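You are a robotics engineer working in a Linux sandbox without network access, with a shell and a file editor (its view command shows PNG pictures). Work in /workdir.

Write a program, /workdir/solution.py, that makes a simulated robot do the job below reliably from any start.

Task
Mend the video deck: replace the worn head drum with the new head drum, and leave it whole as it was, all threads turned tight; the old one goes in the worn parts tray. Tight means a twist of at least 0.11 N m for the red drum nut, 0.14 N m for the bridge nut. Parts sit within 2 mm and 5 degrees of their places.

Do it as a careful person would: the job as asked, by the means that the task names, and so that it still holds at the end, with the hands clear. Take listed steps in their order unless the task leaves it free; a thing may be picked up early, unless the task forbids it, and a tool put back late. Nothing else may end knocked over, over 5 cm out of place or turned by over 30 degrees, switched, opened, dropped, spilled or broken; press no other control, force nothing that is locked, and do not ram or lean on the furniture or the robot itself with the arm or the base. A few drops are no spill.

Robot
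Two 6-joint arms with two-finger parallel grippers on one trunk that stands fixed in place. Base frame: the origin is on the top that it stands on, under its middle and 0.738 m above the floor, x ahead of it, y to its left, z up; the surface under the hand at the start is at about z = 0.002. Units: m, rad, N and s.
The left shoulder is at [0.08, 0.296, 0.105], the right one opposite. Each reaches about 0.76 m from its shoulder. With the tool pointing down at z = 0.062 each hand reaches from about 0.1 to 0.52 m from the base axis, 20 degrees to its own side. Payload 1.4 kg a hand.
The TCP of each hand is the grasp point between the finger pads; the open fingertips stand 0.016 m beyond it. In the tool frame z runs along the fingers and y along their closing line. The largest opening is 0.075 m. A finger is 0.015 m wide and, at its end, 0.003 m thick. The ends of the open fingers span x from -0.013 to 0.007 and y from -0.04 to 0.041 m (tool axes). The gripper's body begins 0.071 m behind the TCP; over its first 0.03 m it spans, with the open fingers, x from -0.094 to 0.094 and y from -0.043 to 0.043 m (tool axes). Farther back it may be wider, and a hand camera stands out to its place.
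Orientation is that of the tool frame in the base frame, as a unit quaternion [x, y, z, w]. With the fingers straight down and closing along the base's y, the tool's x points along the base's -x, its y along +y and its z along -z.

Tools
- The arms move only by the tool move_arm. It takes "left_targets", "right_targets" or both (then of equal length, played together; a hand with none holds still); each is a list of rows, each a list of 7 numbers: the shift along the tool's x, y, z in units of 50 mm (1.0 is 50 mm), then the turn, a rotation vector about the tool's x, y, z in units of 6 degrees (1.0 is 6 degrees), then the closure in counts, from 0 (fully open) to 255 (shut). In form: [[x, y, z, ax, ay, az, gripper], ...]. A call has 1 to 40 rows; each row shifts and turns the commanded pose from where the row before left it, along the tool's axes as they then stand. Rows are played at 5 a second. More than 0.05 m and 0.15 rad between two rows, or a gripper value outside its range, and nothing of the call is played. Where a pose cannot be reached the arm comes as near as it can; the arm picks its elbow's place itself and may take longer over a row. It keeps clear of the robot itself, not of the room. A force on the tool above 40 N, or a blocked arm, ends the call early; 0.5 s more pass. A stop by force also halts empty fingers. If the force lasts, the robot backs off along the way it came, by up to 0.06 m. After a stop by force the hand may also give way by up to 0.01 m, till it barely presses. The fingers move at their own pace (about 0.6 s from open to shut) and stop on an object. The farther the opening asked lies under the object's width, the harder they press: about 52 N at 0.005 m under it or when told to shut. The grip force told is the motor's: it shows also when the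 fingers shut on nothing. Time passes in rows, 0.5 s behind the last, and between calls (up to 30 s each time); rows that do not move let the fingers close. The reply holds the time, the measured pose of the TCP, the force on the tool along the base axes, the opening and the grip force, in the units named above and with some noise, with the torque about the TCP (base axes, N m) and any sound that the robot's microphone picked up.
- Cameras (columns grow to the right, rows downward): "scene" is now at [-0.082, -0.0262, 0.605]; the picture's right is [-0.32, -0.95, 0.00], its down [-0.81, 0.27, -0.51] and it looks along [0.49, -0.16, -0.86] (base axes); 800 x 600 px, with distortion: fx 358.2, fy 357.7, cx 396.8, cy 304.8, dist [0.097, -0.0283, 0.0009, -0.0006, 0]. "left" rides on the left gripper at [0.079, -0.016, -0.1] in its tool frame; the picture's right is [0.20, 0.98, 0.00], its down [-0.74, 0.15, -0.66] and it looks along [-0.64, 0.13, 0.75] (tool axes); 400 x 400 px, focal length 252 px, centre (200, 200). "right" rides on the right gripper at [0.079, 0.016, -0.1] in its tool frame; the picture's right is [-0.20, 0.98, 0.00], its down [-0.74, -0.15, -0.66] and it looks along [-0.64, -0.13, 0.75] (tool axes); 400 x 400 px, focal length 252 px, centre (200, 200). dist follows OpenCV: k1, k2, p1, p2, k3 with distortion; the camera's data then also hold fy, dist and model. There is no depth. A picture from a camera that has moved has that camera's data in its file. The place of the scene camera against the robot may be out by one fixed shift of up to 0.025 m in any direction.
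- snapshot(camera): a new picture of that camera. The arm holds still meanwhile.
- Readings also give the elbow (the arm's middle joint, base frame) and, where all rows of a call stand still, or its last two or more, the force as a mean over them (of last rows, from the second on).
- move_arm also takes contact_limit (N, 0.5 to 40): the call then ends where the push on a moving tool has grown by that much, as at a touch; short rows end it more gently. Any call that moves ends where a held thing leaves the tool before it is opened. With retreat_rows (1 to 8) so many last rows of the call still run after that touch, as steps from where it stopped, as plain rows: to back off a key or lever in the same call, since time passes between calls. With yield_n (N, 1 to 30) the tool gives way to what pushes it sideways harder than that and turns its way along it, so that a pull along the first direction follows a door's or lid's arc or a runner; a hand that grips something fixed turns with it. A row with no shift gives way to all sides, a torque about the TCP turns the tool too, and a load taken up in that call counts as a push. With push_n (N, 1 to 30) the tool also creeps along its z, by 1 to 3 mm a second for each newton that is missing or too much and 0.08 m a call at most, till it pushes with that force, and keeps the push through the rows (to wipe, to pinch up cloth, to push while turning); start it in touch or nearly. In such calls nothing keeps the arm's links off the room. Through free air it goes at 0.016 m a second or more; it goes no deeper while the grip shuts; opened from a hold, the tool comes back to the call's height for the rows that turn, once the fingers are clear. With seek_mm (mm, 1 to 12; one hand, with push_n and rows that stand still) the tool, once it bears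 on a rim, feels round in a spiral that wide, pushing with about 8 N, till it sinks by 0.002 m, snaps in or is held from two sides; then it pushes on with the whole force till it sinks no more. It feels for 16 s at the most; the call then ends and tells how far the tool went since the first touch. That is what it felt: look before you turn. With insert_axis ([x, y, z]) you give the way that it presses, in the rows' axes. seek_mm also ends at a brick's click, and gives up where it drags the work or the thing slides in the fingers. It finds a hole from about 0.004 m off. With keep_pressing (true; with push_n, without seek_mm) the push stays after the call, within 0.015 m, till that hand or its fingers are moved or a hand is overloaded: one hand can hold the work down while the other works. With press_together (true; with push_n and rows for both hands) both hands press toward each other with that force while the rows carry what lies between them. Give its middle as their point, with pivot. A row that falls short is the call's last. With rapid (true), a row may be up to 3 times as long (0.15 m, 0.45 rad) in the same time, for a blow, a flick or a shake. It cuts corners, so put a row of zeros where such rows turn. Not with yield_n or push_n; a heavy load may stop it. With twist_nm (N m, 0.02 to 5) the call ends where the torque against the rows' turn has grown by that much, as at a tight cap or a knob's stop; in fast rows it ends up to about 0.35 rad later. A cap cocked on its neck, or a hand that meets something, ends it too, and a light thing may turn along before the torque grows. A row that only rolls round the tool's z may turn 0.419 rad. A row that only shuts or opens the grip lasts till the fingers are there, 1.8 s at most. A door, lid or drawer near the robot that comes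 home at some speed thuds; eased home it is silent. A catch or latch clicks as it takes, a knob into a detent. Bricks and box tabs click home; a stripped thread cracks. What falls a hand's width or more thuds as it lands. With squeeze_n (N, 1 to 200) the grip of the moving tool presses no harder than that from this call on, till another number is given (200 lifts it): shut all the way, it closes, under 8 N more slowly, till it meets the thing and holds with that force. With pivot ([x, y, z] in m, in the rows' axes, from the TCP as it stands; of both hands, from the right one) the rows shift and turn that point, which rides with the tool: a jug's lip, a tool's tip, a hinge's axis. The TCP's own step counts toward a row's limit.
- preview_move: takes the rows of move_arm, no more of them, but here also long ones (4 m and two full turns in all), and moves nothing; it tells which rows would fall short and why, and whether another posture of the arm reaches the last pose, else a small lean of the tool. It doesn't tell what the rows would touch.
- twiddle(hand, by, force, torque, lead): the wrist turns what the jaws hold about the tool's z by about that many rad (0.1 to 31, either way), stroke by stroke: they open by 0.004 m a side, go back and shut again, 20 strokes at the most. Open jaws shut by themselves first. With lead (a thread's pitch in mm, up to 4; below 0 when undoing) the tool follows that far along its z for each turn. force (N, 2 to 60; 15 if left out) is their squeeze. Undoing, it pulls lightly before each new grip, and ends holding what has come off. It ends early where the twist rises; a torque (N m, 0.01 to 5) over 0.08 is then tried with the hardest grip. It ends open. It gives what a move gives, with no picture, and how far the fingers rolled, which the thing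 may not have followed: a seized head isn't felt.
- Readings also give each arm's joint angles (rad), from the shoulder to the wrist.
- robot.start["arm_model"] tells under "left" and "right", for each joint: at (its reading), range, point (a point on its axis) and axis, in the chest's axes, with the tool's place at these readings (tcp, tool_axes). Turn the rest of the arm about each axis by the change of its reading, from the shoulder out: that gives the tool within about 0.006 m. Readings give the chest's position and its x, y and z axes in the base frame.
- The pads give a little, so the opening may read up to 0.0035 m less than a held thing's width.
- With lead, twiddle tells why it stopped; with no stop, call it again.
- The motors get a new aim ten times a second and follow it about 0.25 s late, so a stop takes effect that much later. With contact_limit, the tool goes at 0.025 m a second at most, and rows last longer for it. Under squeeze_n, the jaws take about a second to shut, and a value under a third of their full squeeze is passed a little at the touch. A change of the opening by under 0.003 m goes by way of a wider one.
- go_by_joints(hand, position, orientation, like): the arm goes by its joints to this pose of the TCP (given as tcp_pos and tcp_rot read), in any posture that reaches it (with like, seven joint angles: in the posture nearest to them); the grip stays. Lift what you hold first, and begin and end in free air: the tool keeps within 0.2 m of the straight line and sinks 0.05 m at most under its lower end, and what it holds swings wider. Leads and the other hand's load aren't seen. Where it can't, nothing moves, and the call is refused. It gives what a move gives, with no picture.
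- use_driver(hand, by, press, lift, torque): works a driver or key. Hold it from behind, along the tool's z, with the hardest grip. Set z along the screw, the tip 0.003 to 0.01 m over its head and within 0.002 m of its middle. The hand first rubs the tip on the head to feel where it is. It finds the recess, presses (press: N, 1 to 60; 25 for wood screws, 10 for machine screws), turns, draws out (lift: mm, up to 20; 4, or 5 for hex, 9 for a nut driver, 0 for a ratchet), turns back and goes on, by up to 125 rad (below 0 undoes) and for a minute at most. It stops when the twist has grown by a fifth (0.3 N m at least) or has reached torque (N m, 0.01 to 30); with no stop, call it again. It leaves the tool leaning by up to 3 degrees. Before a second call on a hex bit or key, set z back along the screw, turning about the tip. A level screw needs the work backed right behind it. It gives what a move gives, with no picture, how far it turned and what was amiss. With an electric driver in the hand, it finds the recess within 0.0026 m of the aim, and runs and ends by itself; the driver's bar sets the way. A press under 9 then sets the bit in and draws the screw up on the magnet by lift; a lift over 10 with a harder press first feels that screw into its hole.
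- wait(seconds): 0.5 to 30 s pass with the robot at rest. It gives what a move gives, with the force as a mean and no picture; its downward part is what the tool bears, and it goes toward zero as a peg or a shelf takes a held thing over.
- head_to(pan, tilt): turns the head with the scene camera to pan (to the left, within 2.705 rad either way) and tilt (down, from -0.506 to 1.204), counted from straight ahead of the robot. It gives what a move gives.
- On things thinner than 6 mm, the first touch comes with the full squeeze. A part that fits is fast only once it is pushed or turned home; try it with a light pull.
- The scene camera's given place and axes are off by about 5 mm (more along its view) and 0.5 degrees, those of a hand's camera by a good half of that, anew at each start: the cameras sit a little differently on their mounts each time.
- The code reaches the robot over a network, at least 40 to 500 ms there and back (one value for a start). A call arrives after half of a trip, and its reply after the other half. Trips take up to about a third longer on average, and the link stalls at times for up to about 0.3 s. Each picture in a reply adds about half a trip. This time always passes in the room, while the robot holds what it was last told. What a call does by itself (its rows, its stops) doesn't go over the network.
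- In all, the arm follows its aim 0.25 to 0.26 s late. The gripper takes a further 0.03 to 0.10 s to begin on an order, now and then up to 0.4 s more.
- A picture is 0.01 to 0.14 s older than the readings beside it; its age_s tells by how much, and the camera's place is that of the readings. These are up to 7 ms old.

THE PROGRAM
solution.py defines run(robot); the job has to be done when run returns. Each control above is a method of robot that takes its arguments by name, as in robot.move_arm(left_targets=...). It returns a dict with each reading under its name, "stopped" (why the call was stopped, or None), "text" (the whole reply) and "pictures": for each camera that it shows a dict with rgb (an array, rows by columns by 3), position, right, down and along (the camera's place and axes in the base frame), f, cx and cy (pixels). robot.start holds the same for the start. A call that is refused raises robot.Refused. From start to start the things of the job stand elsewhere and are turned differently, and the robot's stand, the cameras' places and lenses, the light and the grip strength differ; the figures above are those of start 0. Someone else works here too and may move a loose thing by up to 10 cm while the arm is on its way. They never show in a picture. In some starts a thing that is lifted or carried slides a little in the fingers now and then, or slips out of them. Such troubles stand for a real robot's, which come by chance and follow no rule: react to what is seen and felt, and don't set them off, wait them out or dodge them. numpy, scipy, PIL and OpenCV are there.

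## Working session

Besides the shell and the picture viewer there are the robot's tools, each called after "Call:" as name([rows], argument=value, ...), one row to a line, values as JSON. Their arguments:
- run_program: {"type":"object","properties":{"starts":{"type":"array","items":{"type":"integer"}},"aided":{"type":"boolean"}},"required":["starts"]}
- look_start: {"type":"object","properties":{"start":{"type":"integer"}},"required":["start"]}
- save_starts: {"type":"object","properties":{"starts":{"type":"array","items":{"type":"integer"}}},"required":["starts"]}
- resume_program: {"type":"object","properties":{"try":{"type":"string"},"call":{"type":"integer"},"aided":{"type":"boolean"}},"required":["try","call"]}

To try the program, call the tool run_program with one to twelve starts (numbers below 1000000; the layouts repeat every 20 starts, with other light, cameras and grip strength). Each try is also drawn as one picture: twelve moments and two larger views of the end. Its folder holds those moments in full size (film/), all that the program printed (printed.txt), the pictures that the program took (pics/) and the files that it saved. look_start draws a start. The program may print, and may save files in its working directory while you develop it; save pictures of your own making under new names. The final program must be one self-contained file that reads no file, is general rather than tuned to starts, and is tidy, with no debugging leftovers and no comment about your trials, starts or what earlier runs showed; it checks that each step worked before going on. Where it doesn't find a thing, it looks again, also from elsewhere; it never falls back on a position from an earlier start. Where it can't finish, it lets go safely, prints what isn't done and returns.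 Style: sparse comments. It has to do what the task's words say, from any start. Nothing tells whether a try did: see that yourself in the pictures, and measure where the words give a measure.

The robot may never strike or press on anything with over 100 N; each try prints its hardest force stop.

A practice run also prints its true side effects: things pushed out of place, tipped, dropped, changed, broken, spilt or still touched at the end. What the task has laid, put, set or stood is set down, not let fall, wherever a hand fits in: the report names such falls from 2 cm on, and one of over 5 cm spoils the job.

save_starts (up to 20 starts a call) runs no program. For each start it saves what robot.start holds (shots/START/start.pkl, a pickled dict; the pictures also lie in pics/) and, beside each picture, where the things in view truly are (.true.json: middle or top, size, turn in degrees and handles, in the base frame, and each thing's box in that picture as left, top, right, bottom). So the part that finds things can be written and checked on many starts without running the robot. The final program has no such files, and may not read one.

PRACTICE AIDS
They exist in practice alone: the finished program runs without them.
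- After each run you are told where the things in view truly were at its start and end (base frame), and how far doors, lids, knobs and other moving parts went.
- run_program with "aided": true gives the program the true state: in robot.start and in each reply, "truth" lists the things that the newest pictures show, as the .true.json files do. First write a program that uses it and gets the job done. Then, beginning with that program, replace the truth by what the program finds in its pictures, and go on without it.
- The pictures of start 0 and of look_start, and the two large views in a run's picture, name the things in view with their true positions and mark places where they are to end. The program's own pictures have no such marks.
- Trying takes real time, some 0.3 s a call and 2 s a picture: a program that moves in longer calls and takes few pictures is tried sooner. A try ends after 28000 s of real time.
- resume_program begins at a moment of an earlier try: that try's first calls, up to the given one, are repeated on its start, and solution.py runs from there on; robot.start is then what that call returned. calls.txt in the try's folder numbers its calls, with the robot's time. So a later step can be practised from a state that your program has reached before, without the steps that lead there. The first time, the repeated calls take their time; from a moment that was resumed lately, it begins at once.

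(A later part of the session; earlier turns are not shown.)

```bash
cd /workdir; cat src/a_vision.py
```

```text
"""Swap the head drum of a video deck, using the right arm.

Lengths are in mm and poses are 4x4 matrices in the base frame. Things are found
by fitting edge models to pictures. The deck also serves as the gauge against
which the readings of the soft arm are corrected.
"""
import copy
from collections import namedtuple
from functools import partial
from itertools import product

import cv2
import numpy as np
from scipy.spatial.transform import Rotation

UP = np.array([0.0, 0.0, 1.0])
ARM_AXIS = np.array([60.0, -300.0, 0.0])
PINCH = np.array([-3.0, 0.0, 9.0])  # the point between the pads, in the tool frame
SAFE_HEIGHT = 155
PITCH = 0.8
THREAD_LENGTH = 5.0
SQUEEZE = 35


class Mishap(Exception):
    """A step went wrong in a way that another go may put right."""


# ---------------------------------------------------------------- geometry

def frame(turn=np.eye(3), place=(0, 0, 0)):
    pose = np.eye(4)
    pose[:3, :3], pose[:3, 3] = turn, place
    return pose


def rot(vector):
    return cv2.Rodrigues(np.array(vector, float))[0]


def rz(degrees):
    return rot(UP * np.radians(degrees))


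def rotvec(turn):
    return Rotation.from_matrix(turn).as_rotvec()


def inv(pose):
    return frame(pose[:3, :3].T, -pose[:3, :3].T @ pose[:3, 3])


def apply(pose, points):
    return np.asarray(points) @ pose[:3, :3].T + pose[:3, 3]


def unit(vectors):
    return vectors / np.maximum(np.linalg.norm(vectors, axis=-1, keepdims=True), 1e-9)


def shift(pose, by):
    return frame(pose[:3, :3], pose[:3, 3] + by)


def about(point, vector):
    turn = rot(vector)
    return frame(turn, point - turn @ point)


def twist(x):
    return frame(rot(x[3:]), x[:3])


def untwist(pose):
    return np.r_[pose[:3, 3], rotvec(pose[:3, :3])]


def wrap(degrees):
    return (degrees + 180) % 360 - 180


def heading(pose):
    return np.degrees(np.arctan2(-pose[0, 1], pose[1, 1]))


def tilt(pose):
    return np.degrees(np.arccos(np.clip(pose[2, 2], -1, 1)))


def level(pose, height):
    return frame(rz(heading(pose)), [pose[0, 3], pose[1, 3], height])


def apart(a, b):
    return np.hypot(*(a[:2, 3] - b[:2, 3]))


def azimuth(points):
    offset = np.asarray(points) - ARM_AXIS
    return np.degrees(np.arctan2(offset[..., 1], offset[..., 0]))


def radius(points):
    return np.linalg.norm((np.asarray(points) - ARM_AXIS)[..., :2], axis=-1)


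def polar(degrees, distance, height):
    return ARM_AXIS + rz(degrees) @ [distance, 0, height]


def hand(point, yaw, lean=0):
    """Tool pose with the pinch at a point, the fingers leaning forward from straight down."""
    turn = rz(yaw) @ rot([0, np.radians(180 - lean), 0])
    return frame(turn, np.asarray(point, float) - turn @ PINCH)


def lattice(span, step):
    ticks = np.arange(-(span // step), span // step + 1) * step
    return np.stack(np.meshgrid(ticks, ticks, [0.0], indexing='ij'), -1).reshape(-1, 3)


# ---------------------------------------------------------------- edge models

# A tint weighs the step in red, green and blue from outside an edge to inside it.
DARK, LIGHT, ANY = (-1 / 3,) * 3, (1 / 3,) * 3, (0, 0, 0)
YELLOW, WARM, RED, ORANGE = (0.5, 0.5, -1), (0.7, 0, -0.7), (1, -0.5, -0.5), (0.7, -0.7, 0)
GREEN, NOT_GREEN, RUST, COLD = (-0.5, 1, -0.5), (0.5, -1, 0.5), (0.3, -0.5, -0.6), (-0.7, 0, 0.7)

Edges = namedtuple('Edges', 'points along outward tints')
Fit = namedtuple('Fit', 'pose share cov merit', defaults=(None, 0))


class Solid:
    """A cylinder (size: radius) or box (size: half sides). Without a tint it only hides."""

    def __init__(self, x, y, low, high, size, tint=None, count=12, turn=np.eye(3), rim=False):
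        self.pose = frame(turn, (x, y, 0))
        self.low, self.high, self.size = low, high, np.array(size, float)
        self.tint, self.count, self.rim = tint, count, rim
        self.opaque = high - low > 1.5

    def ring(self):
        if self.size.ndim == 0:
            angles = np.arange(self.count) * 2 * np.pi / self.count
            outward = np.c_[np.cos(angles), np.sin(angles), 0 * angles]
            return outward * self.size, outward
        points, outward = [], []
        for axis, count in enumerate(np.broadcast_to(self.count, 2)):
            for normal in np.eye(3)[1 - axis] * [[-1], [1]]:
                steps = (np.arange(count) + 0.5) / count * 2 - 1
                points += [normal + step * np.eye(3)[axis] for step in steps]
                outward += [normal] * count
        return np.array(points) * [*self.size, 0], np.array(outward)

    def flanks(self, eye):
        if self.size.ndim == 0:
            opening = np.arccos(min(self.size / (np.hypot(*eye[:2]) + 1e-6), 1))
            angles = np.arctan2(eye[1], eye[0]) + np.array([-opening, opening])
            outward = np.c_[np.cos(angles), np.sin(angles), 0 * angles][:2 if opening > 0.6 else 0]
            return outward * self.size, outward
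        outward = np.array([[1, 1, 0], [1, -1, 0], [-1, 1, 0], [-1, -1, 0.0]])
        corners = outward * [*self.size, 0]
        facing = (eye - corners) * outward > 0
        seen = facing[:, 0] != facing[:, 1]
        return corners[seen], outward[seen]

    def edges(self, eye):
        """The outline as seen from eye; from above with rim, the whole upper rim in place of the foot."""
        eye = apply(inv(self.pose), eye)
        points, outward = self.ring()
        near = ((eye - points) * outward).sum(1) > 0
        near &= not (self.rim and eye[2] > self.high)
        found = []
        for height, way in (self.high, 1), (self.low, -1):
            rows = near != (way * (eye[2] - height) > 0)
            found.append((points[rows] + UP * height, outward[rows] @ rz(-90), outward[rows] + UP * way * self.opaque))
        if self.high - self.low > 4:
            points, outward = self.flanks(eye)
            for height in np.linspace(self.low, self.high, 9)[1::2]:
                found.append((points + UP * height, 0 * points + UP, outward))
        points, along, outward = map(np.vstack, zip(*found))
        back = self.pose[:3, :3].T
        return Edges(apply(self.pose, points), along @ back, outward @ back, 0 * points + self.tint)

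    def hides(self, eye, points, pad=0.7):
        eye = apply(inv(self.pose), eye)
        points = apply(inv(self.pose), points)
        rays = points - eye
        rays[np.abs(rays) < 1e-9] = 1e-9
        spans = [np.array([[self.low - eye[2]], [self.high + pad - eye[2]]]) / rays[:, 2]]
        sides = np.array([[-1], [1]])
        if self.size.ndim == 0:
            a, b = (rays[:, :2] ** 2).sum(1), rays[:, :2] @ eye[:2]
            c = eye[:2] @ eye[:2] - (self.size + pad) ** 2
            spans.append((sides * np.sqrt(np.maximum(b * b - a * c, 0)) - b) / a)
        else:
            spans += [(sides * (self.size[k] + pad) - eye[k]) / rays[:, k] for k in (0, 1)]
        enter, leave = np.min(spans, 1).max(0), np.max(spans, 1).min(0)
        ahead = enter < 1 - (3 * pad + 0.5) / np.linalg.norm(rays, axis=1)
        over, under = np.minimum(points[:, 2], eye[2]) - self.high, self.low - np.maximum(points[:, 2], eye[2])
        return (enter < leave) & (leave > 0) & ahead & (np.maximum(over, under) < -0.1)

    def gap(self, points):
        """Distance of points from the solid, taken as reaching down to the table."""
        local = apply(inv(self.pose), points)
        if self.size.ndim == 0:
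            beside = np.linalg.norm(local[..., :2], axis=-1) - self.size
        else:
            beside = (np.abs(local[..., :2]) - self.size).max(-1)
        return np.maximum(beside, local[..., 2] - self.high)

    def hull(self):
        points = self.ring()[0]
        return apply(self.pose, np.vstack([points + UP * self.low, points + UP * self.high]))

    def placed(self, pose, tinted):
        other = copy.copy(self)
        other.pose = level(pose, 0) @ self.pose
        other.low, other.high = self.low + pose[2, 3], self.high + pose[2, 3]
        other.tint = self.tint if tinted else None
        return other


class Strand:
    """A straight edge of something dark."""
    opaque, tint = False, DARK

    def __init__(self, start, end, outward, count):
        points = np.linspace(start, end, 2 * count + 1)[1::2]
        self.line = Edges(points, *(0 * points + row for row in (unit(end - start), outward, DARK)))

    def edges(self, eye):
        return self.line


def pick_rows(edges, rows):
    return Edges(*(column[rows] for column in edges))


def outline(model, eye):
    found = [(piece, piece.edges(eye)) for piece in model if piece.tint is not None]
    edges = Edges(*map(np.vstack, zip(*(edges for _, edges in found))))
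    hidden = np.zeros(len(edges.points), bool)
    for solid in model:
        if solid.opaque:
            own = np.concatenate([[piece is solid] * len(e.points) for piece, e in found])
            hidden |= solid.hides(eye, edges.points) & ~own
    return pick_rows(edges, ~hidden)


def deck_model():
    model = [Solid(0, 0, 25.5, 25.5, (120, 90), WARM, (30, 22)),
             Solid(-74, 71.5, 28, 28, (26, 11.5), WARM, (12, 6)),
             Solid(102, -8, 26.8, 46.3, 7.8, DARK, 20),
             Solid(0, 25, 22, 44, 33), Solid(0, 25, 44, 84, 3),
             Solid(-100, 12, 22, 40, (6, 6)), Solid(95, 68, 22, 44, (14, 12))]
    for side in (-1, 1):
        model += [Solid(50 * side, -56, 26.7, 31.2, 18.9, DARK, 36), Solid(50 * side, -56, 27, 44, 8),
                  Solid(43.1 * side, 2.8, 26.5, 26.5, (25.15, 3.4), DARK, (12, 2), rz(82 * side)),
                  Solid(64 * side, 25, 22, 91, 7.5), Solid(64 * side, 25, 91, 111, 2.5)]
        model += [Solid(104 * side, y, 27.5, 28.5, 2.3, LIGHT, 8) for y in (-74, 74)]
    for x, y in (40, -22), (-40, -22), (-88, -8), (92, -22):
        model += [Solid(x, y, 28.5, 30, 4.6, YELLOW), Solid(x, y, 27, 45, 2.5)]
    return model


def bridge_model():
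    return [Solid(0, 0, 3.4, 12.3, (76.9, 15), GREEN, (30, 7)),
            Solid(0, 0, 12.6, 12.6, (30.2, 4.2), ORANGE, (15, 2)),
            Solid(-64, 0, 12.3, 12.3, 3.2, DARK), Solid(64, 0, 12.3, 12.3, 3.2, DARK)]


def bore(low, high, size, count=16):
    return [Solid(0, 0, height, height, size, DARK, count) for height in (low, high)]


def bridge_nut_model():
    return [Solid(0, 0, 4.2, 14, 10.9, WARM, 32), Solid(0, 0, 0, 4.2, 6.4, ANY, 20), *bore(0, 14, 2.7, 12)]


def drum_nut_model():
    return [Solid(0, 0, 5.1, 14, 12, RED, 32), Solid(0, 0, 0, 5.1, 6.9, ANY, 20), *bore(0, 14, 3.2, 12)]


def rotor_model():
    magnets = [Solid(*(rz(angle) @ [15.7, 0, 0])[:2], 10.2, 10.2, 3.3, WARM, 8) for angle in range(0, 360, 40)]
    return [Solid(0, 0, 0.9, 10, 21, ANY, 48), *bore(0.9, 10, 3.2), *magnets]


def drum_model():
    return [Solid(0, 0, 0, 11.5, 31.1, ANY, 40, rim=True), Solid(0, 0, 12, 21.9, 13.9, ANY, 28, rim=True),
            Solid(0, 0, 12.65, 12.65, 24, GREEN, 48), Solid(0, 0, 12.65, 12.65, 16.9, NOT_GREEN, 32),
            *bore(0, 22.5, 3.2)]


def tray_model():
    return [Solid(0, 0, 0, 30, (65, 65), YELLOW, 20), Solid(0, 0, 30, 30, (60, 60), DARK, 12)]


def tray_walls():
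    return [Solid(*(rz(way) @ [62.5, 0, 0])[:2], 0, 30, (2.5, 65), turn=rz(way)) for way in range(0, 360, 90)]


def leaflet_model():
    """The leaning board, from the middle of its foot, and its printed part."""
    model = [Solid(0, 0, 0, 0, (210, 152), LIGHT, 20), Solid(0, 0, 0, 0, (195, 137))]
    for solid in model:
        solid.pose = frame(rot([1.05, 0, 0])) @ frame(place=(0, 152, 0))
    return model


def finger_corners(opening):
    """Each finger's outline in the tool frame, from its outer root round the tip to its inner root."""
    left = [(5.7, -22.6, -48.4), (5.1, -7.5, -11.3), (5.1, -2.5, 15.7),
            (3.4, -0.4, 16.8), (-7.9, 0.0, 14.8), (-42.9, -2.0, -24.6)]
    right = [(4.5, 23.1, -49.1), (4.3, 7.6, -11.4), (4.1, 2.7, 16.7),
             (4.1, 0.0, 15.3), (-8.2, -0.6, 12.0), (-43.2, 1.4, -24.3)]
    spread = np.array([0, opening / 2, 0])
    return left - spread, right + spread


def finger_model(opening):
    model = []
    for corners, side in zip(finger_corners(opening), (-1, 1)):
        outward = [(0, side, 0)] * 2 + [UP] + [(0, -side, 0)] * 2
        model += map(Strand, corners, corners[1:], outward, (16, 16, 2, 6, 24))
    return model


# ---------------------------------------------------------------- pictures

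class View:
    """A picture without distortion, its camera's pose and the mask of what is not hidden in it."""

    def __init__(self, picture):
        image = picture['rgb']
        self.focal, self.middle = picture['f'], np.array([picture['cx'], picture['cy']]) - 0.5
        if 'dist' in picture:
            lens, plain = (np.array([[self.focal, 0, self.middle[0]], [0, fy, self.middle[1]], [0, 0, 1]])
                           for fy in (picture['fy'], self.focal))
            image = cv2.undistort(image, lens, np.array(picture['dist'], float), None, plain)
        axes = Rotation.from_matrix(np.c_[picture['right'], picture['down'], picture['along']])
        self.pose = frame(axes.as_matrix(), np.array(picture['position']) * 1000)
        self.image = image.astype(np.float32)
        self.free = np.pad(np.ones(np.subtract(image.shape[:2], 6), bool), 3)
        self.slopes = None

    def pixels(self, points):
        local = (points - self.pose[:3, 3]) @ self.pose[:3, :3]
        return self.middle + self.focal * local[..., :2] / np.maximum(local[..., 2:], 1.0)

    def sample(self, layer, pixels):
        index = np.rint(pixels).astype(int)
        return layer[index[..., 1].clip(0, layer.shape[0] - 1), index[..., 0].clip(0, layer.shape[1] - 1)]

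    def shows(self, points):
        return self.sample(self.free, self.pixels(points))

    def cover(self, polygon):
        mask = cv2.fillPoly(np.zeros(self.free.shape, np.uint8), [np.rint(polygon).astype(np.int32)], 1)
        self.free &= cv2.dilate(mask, cv2.getStructuringElement(cv2.MORPH_ELLIPSE, (7, 7))) == 0
        self.slopes = None

    def cover_thing(self, model, pose):
        points = apply(pose, np.vstack([solid.hull() for solid in model]))
        points = points[apply(inv(self.pose), points)[:, 2] > 10]
        if len(points):
            self.cover(cv2.convexHull(self.pixels(points).astype(np.float32)))

    def contrast(self):
        """Relative slope of each colour along the columns and the rows."""
        if self.slopes is None:
            smooth = cv2.GaussianBlur(self.image, (0, 0), 1.5)
            brightness = cv2.GaussianBlur(self.image, (0, 0), 3) + 12
            slopes = [cv2.Sobel(smooth, -1, *order, ksize=1) / brightness for order in ((1, 0), (0, 1))]
            self.slopes = -1.5 * np.concatenate(slopes, 2) * self.free[..., None]
        return self.slopes

    def ignore(self, model, pose):
        """Keep the outlines of known things from drawing matches."""
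        mask = np.ones(self.free.shape, np.float32)
        for solid in model:
            pixels = np.rint(self.pixels(apply(pose, solid.hull())).clip(-5000, 5000)).astype(np.int32)
            cv2.polylines(mask, [cv2.convexHull(pixels)], True, 0, 5)
        self.slopes = self.contrast() * mask[..., None]

    def project(self, model, pose):
        """The model's visible edges with their pixels and outward normals."""
        edges = outline(model, apply(inv(pose), self.pose[:3, 3]))
        pixels = self.pixels(apply(pose, edges.points))
        along, outward = (self.pixels(apply(pose, edges.points + 0.1 * way)) - pixels
                          for way in (edges.along, edges.outward))
        normals = unit(along)[:, ::-1] * [-1, 1]
        return edges, pixels, normals * np.sign((outward * normals).sum(1, keepdims=True))

    def probe(self, pixels, normals, tints, reach):
        """Offset and strength of the likeliest edge along each normal."""
        offsets = np.arange(-reach - 3, reach + 3.1, 0.5)
        lines = pixels[:, None] + offsets[:, None] * normals[:, None]
        aside = normals[:, None, ::-1] * [-0.8, 0.8]
        profile = np.mean([cv2.remap(self.image, (lines + k * aside).astype(np.float32), None, cv2.INTER_LINEAR,
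                                     borderMode=cv2.BORDER_REPLICATE) for k in (-1, 0, 1)], 0)
        profile = cv2.GaussianBlur(profile, (5, 1), 1.0)
        steps, offsets = profile[:, :-4] - profile[:, 4:], offsets[2:-2]
        brightness = cv2.blur(profile, (13, 1))[:, 2:-2] + 12
        relative, untinted = steps / brightness, ~tints.any(1, keepdims=True)
        answer = np.where(untinted, 0.6 * np.linalg.norm(relative, axis=2), (relative * tints[:, None]).sum(2))
        peaks = (answer >= np.roll(answer, 1, 1)) & (answer > np.roll(answer, -1, 1)) & (np.abs(offsets) <= reach)
        rows, last = np.arange(len(pixels)), len(offsets) - 2
        best = np.argmax(peaks * answer * np.exp(-0.85 * (offsets / reach) ** 2), 1).clip(1, last)
        tints = np.where(untinted, 0.6 * unit(relative[rows, best]), tints)
        answer = (steps * (tints / brightness[rows, best])[:, None]).sum(2)
        around = np.array([[-1], [0], [1]])
        for _ in range(2):
            best = (best + np.argmax(answer[rows, best + around], 0) - 1).clip(1, last)
        a, b, c = answer[rows, best + around]
        found = offsets[best] + 0.25 * np.clip((a - c) / np.minimum(a - 2 * b + c, -1e-6), -1, 1)
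        return found, b * (np.abs(found) <= reach)

    def track(self, model, prior, spread, reaches=(6, 4, 2, 2), centre=(0, 0, 0)):
        """Fit a model near a prior pose. spread is the prior's deviation in mm and rad about centre."""
        info, x, pivot = np.diag(1 / np.square(spread)), np.zeros(6), frame(place=centre)

        def pose(x):
            return prior @ pivot @ twist(x) @ inv(pivot)

        for reach in reaches:
            edges, pixels, normals = self.project(model, pose(x))
            seen = self.sample(self.free, pixels)
            if seen.sum() < 12:
                return Fit(prior, 0.0)
            edges, pixels, normals = pick_rows(edges, seen), pixels[seen], normals[seen]
            offsets, strengths = self.probe(pixels, normals, edges.tints, reach)
            goals, trust = (pixels * normals).sum(1) + offsets, np.clip((strengths - 0.04) / 0.15, 0, 1)

            def miss(x):
                return goals - (self.pixels(apply(pose(x), edges.points)) * normals).sum(1)

            for _ in range(4):
                error = miss(x)
                slope = np.array([(error - miss(x + d)) / d.sum() for d in np.diag([0.01] * 3 + [1e-4] * 3)])
                weighted = slope * trust / (1 + (4 * error / reach) ** 2) ** 2 / (reach / 2) ** 2
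                normal = weighted @ slope.T + info
                x = x + np.linalg.solve(normal, weighted @ error - info @ x)
        agreeing = ((np.abs(error) < 1) & (trust > 0.3)).sum()
        count = max(seen.sum(), 0.35 * len(seen))
        return Fit(pose(x), agreeing / count, np.linalg.inv(normal), max(0, agreeing - 0.4 * count))

    def best_fit(self, model, starts, spread, reaches=(6, 4, 2, 2)):
        return max((self.track(model, start, spread, reaches) for start in starts), key=lambda fit: fit.share)

    def scores(self, model, pose, slides):
        """How well the model fits when slid by each of slides. Tinted edges count alone, if there are any."""
        edges, _, normals = self.project(model, pose)
        tinted = edges.tints.any(1)
        rows = np.flatnonzero(tinted | ~tinted.any())
        rows = rows[::len(rows) // 150 + 1]
        points = np.float32(apply(inv(self.pose) @ pose, edges.points[rows]).T)
        x, y, z = points[..., None] + np.float32(slides @ self.pose[:3, :3]).T.copy()[:, None]
        scale, middle = np.float32(self.focal) / np.maximum(z, 1), np.float32(self.middle)
        slopes = cv2.remap(self.contrast(), x * scale + middle[0], y * scale + middle[1], cv2.INTER_NEAREST)
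        colours = edges.tints[rows, :, None] if tinted.any() else 0.6 * np.eye(3)[None]
        steps = slopes @ np.float32(normals[rows, :, None, None] * colours[:, None]).reshape(len(rows), 6, -1)
        steps = steps[..., 0] if tinted.any() else np.sqrt(np.square(steps) @ np.ones(3, np.float32)) - 0.03
        return np.clip(steps / 0.12, -0.3, 1).mean(0)

    def match(self, model, around, span, turns=(0,)):
        """Score and pose where the model fits best when slid and turned over the table."""
        slides = lattice(span, 2 * np.linalg.norm(around[:3, 3] - self.pose[:3, 3]) / self.focal)
        best = (0.0, around)
        for turn in turns:
            pose = around @ frame(rz(turn))
            scores = self.scores(model, pose, slides)
            if scores.max() > best[0]:
                best = (scores.max(), shift(pose, slides[scores.argmax()]))
        return best

    def search(self, model, height, turns, places):
        """Matches in tiles round the given places, the best first."""
        found = [self.match(model, frame(place=[*place[:2], height]), 52, turns) for place in places
                 if self.shows(place + lattice(50, 50)).any()]
        return sorted(found, key=by_score)


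def by_score(match):
    return -match[0]


def triangulate(views, view, model, pose):
    """Score and pose where, along one picture's line of sight, all the pictures agree best."""
    ray = view.pose[:3, 3] - pose[:3, 3]
    slides = np.outer(np.arange(4, 120, 2.5) - pose[2, 3], ray / ray[2])
    seen = np.array([other.shows(pose[:3, 3] + slides) for other in views])
    scores = (seen * [other.scores(model, pose, slides) for other in views]).sum(0) / (seen.sum(0) + 1)
    return scores.max(), shift(pose, slides[scores.argmax()])


def fuse(views, model, pose, centre, spin):
    """Fit a model in each picture and join the fits, which need not agree exactly."""
    pivot, leeway = frame(place=centre), np.diag([1.5 ** 2] * 3 + [0.02 ** 2] * 3)
    for side, angle, reaches in (4, 0.2, (5, 3)), (4, 0.2, (3, 2)), (1.5, 0.04, (3, 2)):
        fits = [view.track(model, pose, [side] * 3 + [angle] * 2 + [spin], reaches, centre) for view in views]
        fits = sorted((fit for fit in fits if fit.share > 0.2), key=lambda fit: -fit.share)
        if not fits:
            return Fit(pose, 0.0)
        weights = [fit.share ** 2 * np.linalg.inv(fit.cov + leeway) for fit in fits]
        pulls = [weight @ untwist(inv(pose @ pivot) @ fit.pose @ pivot) for weight, fit in zip(weights, fits)]
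        pose = pose @ pivot @ twist(np.linalg.solve(sum(weights), sum(pulls))) @ inv(pivot)
    return Fit(pose, sum(fit.share for fit in fits[:3]) / 3, None, sum(fit.merit for fit in fits))
```

```bash
cd /workdir; cat src/b_arm.py; cat src/dev.py; cat e15.py
```

```text
# ---------------------------------------------------------------- the arm

class Chain:
    """The right arm's joints as the robot describes them."""

    def __init__(self, start):
        model, chest = start['arm_model']['right'], np.array(start['chest position'])
        self.joints = [k for k, (low, high) in enumerate(model['range']) if high > low]
        self.points = (np.array(model['point'])[self.joints] + chest) * 1000
        self.axes = unit(np.array(model['axis'])[self.joints])
        self.angles = np.array(model['at'])[self.joints]
        self.low, self.high = np.array(model['range'])[self.joints].T
        tool_axes = Rotation.from_matrix(np.array(model['tool_axes']).T).as_matrix()
        self.tool = frame(tool_axes, (np.array(model['tcp']) + chest) * 1000)

    def forward(self, angles):
        pose, axes, points = np.eye(4), [], []
        for axis, point, change in zip(self.axes, self.points, angles - self.angles):
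            axes.append(pose[:3, :3] @ axis)
            points.append(apply(pose, point))
            pose = pose @ about(point, axis * change)
        return pose @ self.tool, np.array(axes), np.array(points)

    def solve(self, pose):
        """Least margin to a joint limit (below 0: out of reach), and the joints' axes and points."""
        angles, bearing = self.angles.copy(), azimuth(pose[:3, 3])
        angles[[0, 5]] = np.radians([bearing, wrap(bearing - heading(pose))])
        for _ in range(20):
            tool, axes, points = self.forward(angles)
            error = np.r_[(pose[:3, 3] - tool[:3, 3]) / 300, rotvec(pose[:3, :3] @ tool[:3, :3].T)]
            if np.abs(error).max() < 1e-4:
                return min(*(angles - self.low), *(self.high - angles), angles[2] - 0.56), axes, points
            slope = np.c_[np.cross(axes, tool[:3, 3] - points) / 300, axes]
            step = np.linalg.solve(slope @ slope.T + 1e-4 * np.eye(6), slope @ error)
            angles += step * min(1, 0.5 / np.abs(step).max())
            angles[2] = max(angles[2], 0.2)
        return -1, axes, points


class Gauge:
    """Kalman filter over 6 joint offsets, 2 sags, the hand's mounting and the deck's x, y, z and yaw."""
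    SPREAD = np.array([.015, .015, .02, .035, .035, .035, .003, .003, 2, 2, 2, .01, .01, .01, 15, 15, .7, .1])
    DRIFT = np.r_[np.zeros(14), 0.1, 0.1, 0, 0.0005]
    CENTRE = np.array([0, 0, 50.0])

    def __init__(self, start):
        self.chain = Chain(start)
        self.state, self.cov = np.zeros(18), np.diag(self.SPREAD ** 2)
        self.state[7:10] = 0.004, 2, -0.7

    def bend(self, read, axes, points, state):
        offsets = state[:6].copy()
        places = np.array([points[1:3].mean(0), points[2:4].mean(0), points[4], apply(read, -90 * UP)])
        weights = np.outer([1.2, 0.9, 0.4, 0.8], -0.0098 * UP)
        for joint, usual in (1, 5), (2, 4):
            load = np.cross(places - points[joint], weights)[joint - 1:].sum(0) @ axes[joint]
            offsets[joint] += state[5 + joint] * (load - usual)
        error = np.eye(4)
        for axis, point, offset in zip(axes, points, offsets):
            error = error @ about(point, axis * offset)
        return error @ read @ twist(state[8:14])

    def true(self, read):
        return self.bend(read, *self.chain.solve(read)[1:], self.state)

    def aim(self, pose, rounds=3):
        """What must be commanded for the tool to be truly at pose."""
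        read = pose
        for _ in range(rounds):
            read = read @ inv(self.true(read)) @ pose
        return read

    def reaches(self, pose, margin=0.05):
        return self.chain.solve(self.aim(pose, 1))[0] > margin

    def deck(self, state=None):
        state = self.state if state is None else state
        return frame(rot(UP * state[17]), state[14:17])

    def place_deck(self, pose):
        for k, value in zip((14, 15, 17), (*pose[:2, 3], np.radians(heading(pose)))):
            self.cov[k] = self.cov[:, k] = 0
            self.state[k], self.cov[k, k] = value, self.SPREAD[k] ** 2

    def update(self, read, seen, cov):
        """Take in the deck's pose as seen from the tool; say no if the deck must have moved."""
        axes, points = self.chain.solve(read)[1:]
        centre = frame(place=self.CENTRE)

        def miss(state):
            return untwist(inv(self.bend(read, axes, points, state) @ seen @ centre) @ self.deck(state) @ centre)

        noise = cov + np.diag([0.4 ** 2] * 3 + [0.003 ** 2] * 3)
        prior, state = self.cov + np.diag(self.DRIFT ** 2), self.state
        for _ in range(3):
            error = miss(state)
            slope = np.array([(miss(state + d) - error) / d.sum() for d in np.diag(self.SPREAD * 1e-3)]).T
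            scatter = slope @ prior @ slope.T + noise
            gain = prior @ slope.T @ np.linalg.inv(scatter)
            news = error + slope @ (self.state - state)
            state = self.state - gain @ news
        if news @ np.linalg.solve(scatter, news) > 60:
            return False
        self.state, self.cov = state, prior - gain @ scatter @ gain.T
        return True


def blend(start, end, k):
    turn = rotvec(end[:3, :3] @ start[:3, :3].T)
    return frame(rot(turn * k) @ start[:3, :3], start[:3, 3] * (1 - k) + end[:3, 3] * k)


def between(start, end, step, angle):
    way = untwist(inv(start) @ end)
    count = int(np.ceil(max(1, np.linalg.norm(way[:3]) / step, np.linalg.norm(way[3:]) / angle)))
    return [blend(start, end, k) for k in np.linspace(0, 1, count + 1)[1:]]


def swivel(pose, centre, degrees, rise=0, step=18):
    parts = np.linspace(0, 1, int(abs(degrees) / step) + 2)[1:]
    return [shift(about(centre, UP * np.radians(degrees * k)) @ pose, UP * rise * k) for k in parts]


def closure_for(opening):
    return round(255 * (1 - opening / 75))


class Arm:
    """Moves the right hand to true poses and takes its pictures."""

    def __init__(self, robot):
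        self.robot, self.reading = robot, robot.start
        self.gauge = Gauge(robot.start)
        self.command, self.goal, self.trim = self.read, self.at, np.zeros(4)
        self.closure, self.squeeze, self.adrift = 0, SQUEEZE, False
        self.mount = self.camera = inv(self.read) @ View(robot.start['pictures']['right']).pose

    @property
    def read(self):
        turn = Rotation.from_quat(self.reading['right_tcp_rot']).as_matrix()
        return frame(turn, np.array(self.reading['right_tcp_pos']) * 1000)

    @property
    def at(self):
        return self.gauge.true(self.read)

    @property
    def width(self):
        return self.reading['right_opening'] * 1000

    @property
    def torque(self):
        return self.reading['right_wrist_torque'][2]

    def call(self, name, **arguments):
        try:
            reply = getattr(self.robot, name)(**arguments)
        except self.robot.Refused as refusal:
            raise Mishap(f'the robot refused: {refusal}') from refusal
        if 'right_tcp_pos' in reply:
            self.reading = reply
        return reply

    def play(self, commands, closures=None, **options):
        closures = closures or [self.closure] * len(commands)
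        for first in range(0, len(commands), 40):
            rows, command = [], self.command
            for target, closure in zip(commands[first:first + 40], closures[first:first + 40]):
                step = untwist(inv(command) @ target)
                step = np.r_[step[:3].round(1), step[3:].round(4)]  # as the robot rounds them
                command = command @ twist(step)
                rows.append([*(step[:3] / 50).tolist(), *np.degrees(step[3:] / 6).tolist(), closure])
            reply = self.call('move_arm', right_targets=rows, squeeze_n=self.squeeze, **options)
            self.command, self.closure = command, rows[-1][-1]
            if reply['stopped'] or 'out of reach' in reply['text']:
                self.command, self.goal, self.adrift = self.read, self.at, True
                raise Mishap(f"the arm stopped: {reply['stopped'] or 'out of reach'}")

    def aim(self, pose):
        turn = about(apply(pose, PINCH), UP * np.radians(self.trim[3]))
        return shift(self.gauge.aim(turn @ pose), self.trim[:3])

    def within_reach(self, pose):
        """The pose, leant outward as far as the arm needs to get there."""
        point = apply(pose, PINCH)
        axis = rz(azimuth(point)) @ [0, -1, 0]
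        for lean in range(0, 61, 2):
            leant = about(point, axis * np.radians(lean)) @ pose
            if self.gauge.reaches(leant, 0.04):
                return leant
        raise Mishap('a place is out of reach')

    def go(self, *poses, step=30):
        path = [self.command]
        for pose in map(self.within_reach, poses):
            path += between(path[-1], self.aim(pose), step, 0.12)
        self.goal = poses[-1]
        self.play(path[1:])

    def move(self, by, step=6):
        self.go(shift(self.goal, by), step=step)

    def travel(self, pose):
        """Rise, swing round the arm's axis above everything and come down on pose."""
        ends, shapes = [], []
        for end in self.goal, pose:
            place, bearing = end[:3, 3], azimuth(end[:3, 3])
            ends.append([bearing, min(radius(place), 500), max(place[2], SAFE_HEIGHT), wrap(heading(end) - bearing)])
            shapes.append(frame(rz(-heading(end)) @ end[:3, :3]))
        change = np.abs(np.subtract(*ends)) / [4, 25, 25, 6]
        path = []
        for k in np.linspace(0, 1, int(max(*change, len(between(*shapes, 1, 0.1)))) + 2):
            bearing, distance, height, yaw = np.dot([1 - k, k], ends)
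            path.append(frame(rz(bearing + yaw), polar(bearing, distance, height)) @ blend(*shapes, k))
        self.trim = np.zeros(4)
        self.go(*between(self.goal, path[0], 27, 1), *path[1:], *between(path[-1], pose, 27, 1))

    def correct(self, gain=0.9):
        """Allow for the lag of the soft joints in the moves to come; return it in x, y, z and yaw."""
        at = self.at
        miss = np.r_[apply(self.goal, PINCH) - apply(at, PINCH), wrap(heading(self.goal) - heading(at))]
        self.trim = np.clip(self.trim + gain * miss, -10, 10)
        return miss

    def settle(self):
        for _ in range(5):
            trim = self.trim
            if np.abs(self.correct() * [1, 1, 0.7, 1]).max() < 1:
                self.trim = trim
                break
            self.go(self.goal, step=4)

    def lift(self, height):
        self.trim[2] = 0
        self.move(height * UP, step=10)

    def sink(self, depth):
        """Go down in short steps; say whether something held the hand up within depth."""
        heights = [self.at[2, 3]]
        while heights[0] - heights[-1] < depth:
            self.move(-3.5 * UP)
            heights.append(self.at[2, 3])
            if len(heights) > 3 and heights[-3] - heights[-1] < 1.5:
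                return True
        return False

    def ease(self):
        """Stop pressing."""
        self.go(shift(self.goal, UP * (self.at[2, 3] - self.goal[2, 3] - 1)), step=4)

    def jaws(self, opening):
        self.play([self.command], [closure_for(opening)])

    def regain(self):
        """After a stop the commanded pose is unknown, so give the robot a known one."""
        pose = self.read
        self.call('go_by_joints', hand='right', position=(pose[:3, 3] / 1000).tolist(),
                  orientation=Rotation.from_matrix(pose[:3, :3]).as_quat().tolist(),
                  like=list(self.reading['right_joint angles']))
        self.command, self.goal, self.adrift = pose, self.gauge.true(pose), False

    def picture(self):
        view = View(self.call('snapshot', camera='right')['pictures']['right'])
        view.read = view.pose @ inv(self.mount)
        view.tool = self.gauge.true(view.read)
        view.pose = view.tool @ self.camera
        return view

    def look(self):
        view = self.picture()
        for corners in finger_corners(self.width):
            inner, outer = view.pixels(apply(view.tool, corners[[-1, 0]]))
            pixels = view.pixels(apply(view.tool, corners))
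            view.cover(np.vstack([pixels, 3 * inner - 2 * pixels[-2], 3 * outer - 2 * pixels[1]]))
        view.free[305:] = False
        return view

    def place_camera(self):
        """Find the camera's true seat on the hand from the fingers in its picture."""
        view = self.picture()
        fit = view.track(finger_model(self.width), view.pose @ inv(self.mount), [3] * 3 + [0.007] * 3,
                         (12, 8, 5, 3, 2, 2), self.mount[:3, 3])
        if fit.share > 0.75:
            self.camera = inv(fit.pose) @ view.pose
        return fit.share > 0.75




# ================================================================ practice-only tracing
import pickle, sys, time, traceback, functools
np.set_printoptions(precision=1, suppress=True, linewidth=200)
LOG = []; J = [None]; CALLS = [0]; DEPTH = [0]
def pp(T): return f'{T[:3,3]} {Rotation.from_matrix(T[:3,:3]).as_euler("xyz",degrees=True)}'
def say(*a): print(' ' * DEPTH[0] + ' '.join(map(str, a)))
_call = Arm.call
def call(self, name, **k):
    CALLS[0] += 1; r = _call(self, name, **k)
    for l in r['text'].split('\n'):
        if l and not l.startswith(('left_', 'right_', 'time_s', 'chest', 'head', 'right joints allow', 'taken')): say('>>', l[:260])
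    if name == 'snapshot':
        j = J[0]; LOG.append(dict(call=CALLS[0], cam=k['camera'], pic=r['pictures'][k['camera']], state=self.gauge.state.copy(), mount=self.mount, camera=self.camera, width=self.width, held=j.held, carried=j.carried and j.carried.name, truth=r.get('truth'),
            things=[(t.pose, t.seated, t.fallen) for t in j.parts + [j.tray, j.leaflet]], where=[f.name for f in traceback.extract_stack() if f.name not in ('g', 'call')][-8:]))
        say(f'[pic {len(LOG)-1} call {CALLS[0]}]')
    return r
Arm.call = call
_play = Arm.play
def play(self, commands, closures=None, **o):
    try: _play(self, commands, closures, **o)
    finally:
        r = self.reading; at = self.at; D = self.gauge.deck()
        say(f"c{CALLS[0]} t{r['time_s']} n{len(commands)} deck{apply(inv(D) @ at, PINCH)} h{heading(at):.1f} l{180-tilt(at):.1f} lag{self.read[:3,3]-self.command[:3,3]}{np.degrees(rotvec(self.read[:3,:3] @ self.command[:3,:3].T))} F{r['right_ft_force']} Mz{self.torque} w{self.width:.1f}")
Arm.play = play
def trace(cls, name, after=None):
    f = getattr(cls, name)
    @functools.wraps(f)
    def g(self, *a, **k):
        say(name, *[x.name for x in a if isinstance(x, Thing)], *[round(x, 1) for x in a if isinstance(x, (int, float))]) if not after else None
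        DEPTH[0] += 1
        try: r = f(self, *a, **k)
        except Mishap as e:
            if not hasattr(e, 'said'): e.said = 1; say('!! MISHAP', e, 'call', CALLS[0])
            raise
        finally: DEPTH[0] -= 1
        if after: say(name, after(self, r, *a, **k))
        return r
    setattr(cls, name, g)
for n in 'find_deck locate pick set_down park close_in unscrew draw_off steer_down insert tighten check_seated recover map_table overview hunt survey find_leaflet set_aside'.split(): trace(Job, n)
SH = []
_track = View.track
def track(self, *a, **k):
    f = _track(self, *a, **k); SH.append(round(f.share, 2)); return f
View.track = track
def shares():
    s = list(map(float, SH[-9:])); SH.clear(); return s
trace(Job, 'watch_deck', lambda j, r, v, part=None, model=None: f'{shares()} deck {j.deck[:3,3]} {heading(j.deck):.2f} res {(r @ part.seat)[:3,3]-(j.deck @ part.seat)[:3,3] if part else ""} {heading(r)-heading(j.deck):.2f}')
trace(Job, 'sight', lambda j, r, v, t, g: f'{t.name} {r} {shares()} guess {g[:3,3]} -> {pp(t.pose) if r else ""}')
trace(Job, 'sight_seated', lambda j, r, p, *a: f'{p.name} {shares()} h {r[1]:.2f} {pp(inv(j.deck @ p.seat) @ r[0])}')
trace(Job, 'check_grip', lambda j, r, v: f'{r} {shares()} {pp(j.held)}')
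trace(Job, 'carry', lambda j, r, p, pose: f'{p.name} {shares()} {pp(j.held)}')
trace(Job, 'plan', lambda j, r, p: f'{p.name} {p.bearing:.0f} {p.swing} {p.lean}')
trace(Job, 'choose_spot', lambda j, r, p: pp(r))
trace(Job, 'choose_grasp', lambda j, r, p: f'{r[0]} {pp(r[1] @ r[2])}')
trace(Job, 'candidates', lambda j, r, v, t, pl: f'{t.name} {[p[:3,3] for p in r]}')
trace(Job, 'tumbled', lambda j, r, p, v, pl, s: f'{p.name} wide {s} ' + ' | '.join(f'{apply(f.pose, p.middle)} t{tilt(f.pose):.0f} s{f.share:.2f} m{f.merit:.0f}' for f in r[:4]))
trace(Job, 'comes_away', lambda j, r: r)
trace(Job, 'goes_on', lambda j, r, p, a: f'{p.name} {r} aside {a}')
trace(Arm, 'correct', lambda a, r, *g: f'miss {r} trim {a.trim}')
trace(Arm, 'place_camera', lambda a, r: f'{r} {shares()} {a.camera[:3,3]}')
_update = Gauge.update
def update(self, *a):
    r = _update(self, *a)
    if not r: say('!! gauge update rejected')
    return r
Gauge.update = update
def keep(job, k):
    robot = job.arm.robot; job.arm.robot = None
    pickle.dump((dict(vars(job), arm=None, nuts=None, covers=None, parts=None, carried=None, bridge=None, drum_nut=None, rotor=None, worn=None, new=None, tray=None, leaflet=None),
                 {a: b for a, b in vars(job.arm).items() if a != 'gauge'}, {a: b for a, b in vars(job.arm.gauge).items() if a != 'chain'}, vars(job.arm.gauge.chain),
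                 [{a: b for a, b in vars(t).items() if a not in ('model', 'turns', 'hold', 'opening', 'bulk', 'body')} for t in job.parts + [job.tray, job.leaflet]], CALLS[0]), open(f'step{k}.pkl', 'wb'))
    job.arm.robot = robot
def revive(robot, path):
    d, arm, gauge, chain, things, CALLS[0] = pickle.load(open(path, 'rb'))
    init = Arm.__init__; Arm.__init__ = lambda s, r: None; job = Job(robot); Arm.__init__ = init
    vars(job).update({a: b for a, b in d.items() if b is not None}); vars(job.arm).update(arm); job.arm.robot = robot
    job.arm.gauge = Gauge.__new__(Gauge); vars(job.arm.gauge).update(gauge); job.arm.gauge.chain = Chain.__new__(Chain); vars(job.arm.gauge.chain).update(chain)
    for t, v in zip(job.parts + [job.tray, job.leaflet], things): vars(t).update(v)
    return job
def run(robot):
    real = sys.stdout; sys.stdout = open('out.txt', 'w', buffering=1); t0 = time.time()
    try:
        job = J[0] = revive(robot, f'/workdir/runs/{RESUME[0]}/step{RESUME[1]}.pkl') if RESUME else Job(robot)
        for k, (name, step) in enumerate(job.steps()):
            if RESUME and k < RESUME[1] or k in SKIP: continue
            if k >= LAST: break
            print(f'=== STEP {k} {name} call {CALLS[0]} t {job.arm.reading["time_s"]} real {time.time()-t0:.0f}'); keep(job, k)
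            mishap = job.attempt(step, TRIES)
            if mishap:
                print('=== GAVE UP', mishap); print('GAVE UP in', name, mishap, file=real); break
        else: print('all steps done', file=real)
        if 'extra' in globals(): extra(job)
        print(f'=== END call {CALLS[0]} t {job.arm.reading["time_s"]} real {time.time()-t0:.0f}')
    except Exception:
        traceback.print_exc(file=sys.stdout); print(traceback.format_exc()[-400:], file=real)
    finally:
        pickle.dump(LOG, open('log.pkl', 'wb')); sys.stdout.flush()
        print('mishaps:', [l.strip()[10:] for l in open('out.txt') if 'MISHAP' in l], file=real); sys.stdout = real
ARMED = [0]; RNG = [None]
_play2 = Arm.play
def play2(self, commands, closures=None, **o):
    j = J[0]
    if ARMED[0] and j.carried and len(commands) > 11 and not closures:
        ARMED[0] = 0; part = j.carried
        high = [k for k, c in enumerate(commands[:-2]) if c[2, 3] > 135 and k > 1]
        k = int(RNG[0].choice(high)); say('DROP', part.name, 'row', k, 'of', len(commands))
        try: _play2(self, commands[:k + 3], [255] * k + [closure_for(min(75, part.width + 8))] * 3)
        except Mishap: pass
        self.goal = self.at; self.go(self.goal); self.jaws(5)
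        raise Mishap('injected slip')
    return _play2(self, commands, closures, **o)
Arm.play = play2
_hunt = Job.hunt
def hunt2(self, part):
    n = len(LOG); r = _hunt(self, part)
    key = {'first bridge nut': 'bridge nut', 'second bridge nut': 'bridge nut', 'drum nut': 'red drum nut', 'rotor': 'drum rotor', 'bridge': 'earth bridge'}.get(part.name, part.name)
    seen = {tuple(np.round(t['centre'], 2)): (np.array(t['centre']) * 1000, t['tilt']) for e in LOG[n:] for t in e['truth'] or [] if t['name'] == key and 'centre' in t}
    say('HUNT', part.name, r, f'pics {n}-{len(LOG)-1}', r and f'{apply(part.pose, part.middle)} t{tilt(part.pose):.0f} seated {part.seated}', 'TRUE', *[f'{c} t{t}' for c, t in seen.values()])
    return r
Job.hunt = hunt2
def extra(job):
    global HUNTING_GROUNDS
    HUNTING_GROUNDS = HUNTING_GROUNDS[:4]
    RNG[0] = np.random.default_rng(int(abs(job.arm.robot.start['right_tcp_pos'][0]) * 1e5) + SEED); out = []
    def again(part):
        job.take(part); job.arm.travel(shift(job.deck @ part.seat @ inv(job.held), UP * (150 - part.seat[2, 3] - 16))); job.park(part)
    for k, part in enumerate(job.covers + [job.worn, job.new]):
        print(f'=== STEP {20 + k} {part.name} call {CALLS[0]} t {job.arm.reading["time_s"]}'); keep(job, 20 + k)
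        ARMED[0] = 1; first = [True]
        def step():
            if part is job.new and first.pop() if first else False: again(part)
            job.set_aside(part)
        m = job.attempt(step, 3); ARMED[0] = 0
        out.append(f'{part.name[:6]}:{"ok" if not m else m}')
        if m:
            if part.seated: break
            job.attempt(job.recover, 1)
            if job.carried: job.release()
    print('=== RESULT', out); print(out, file=sys.__stdout__)
```

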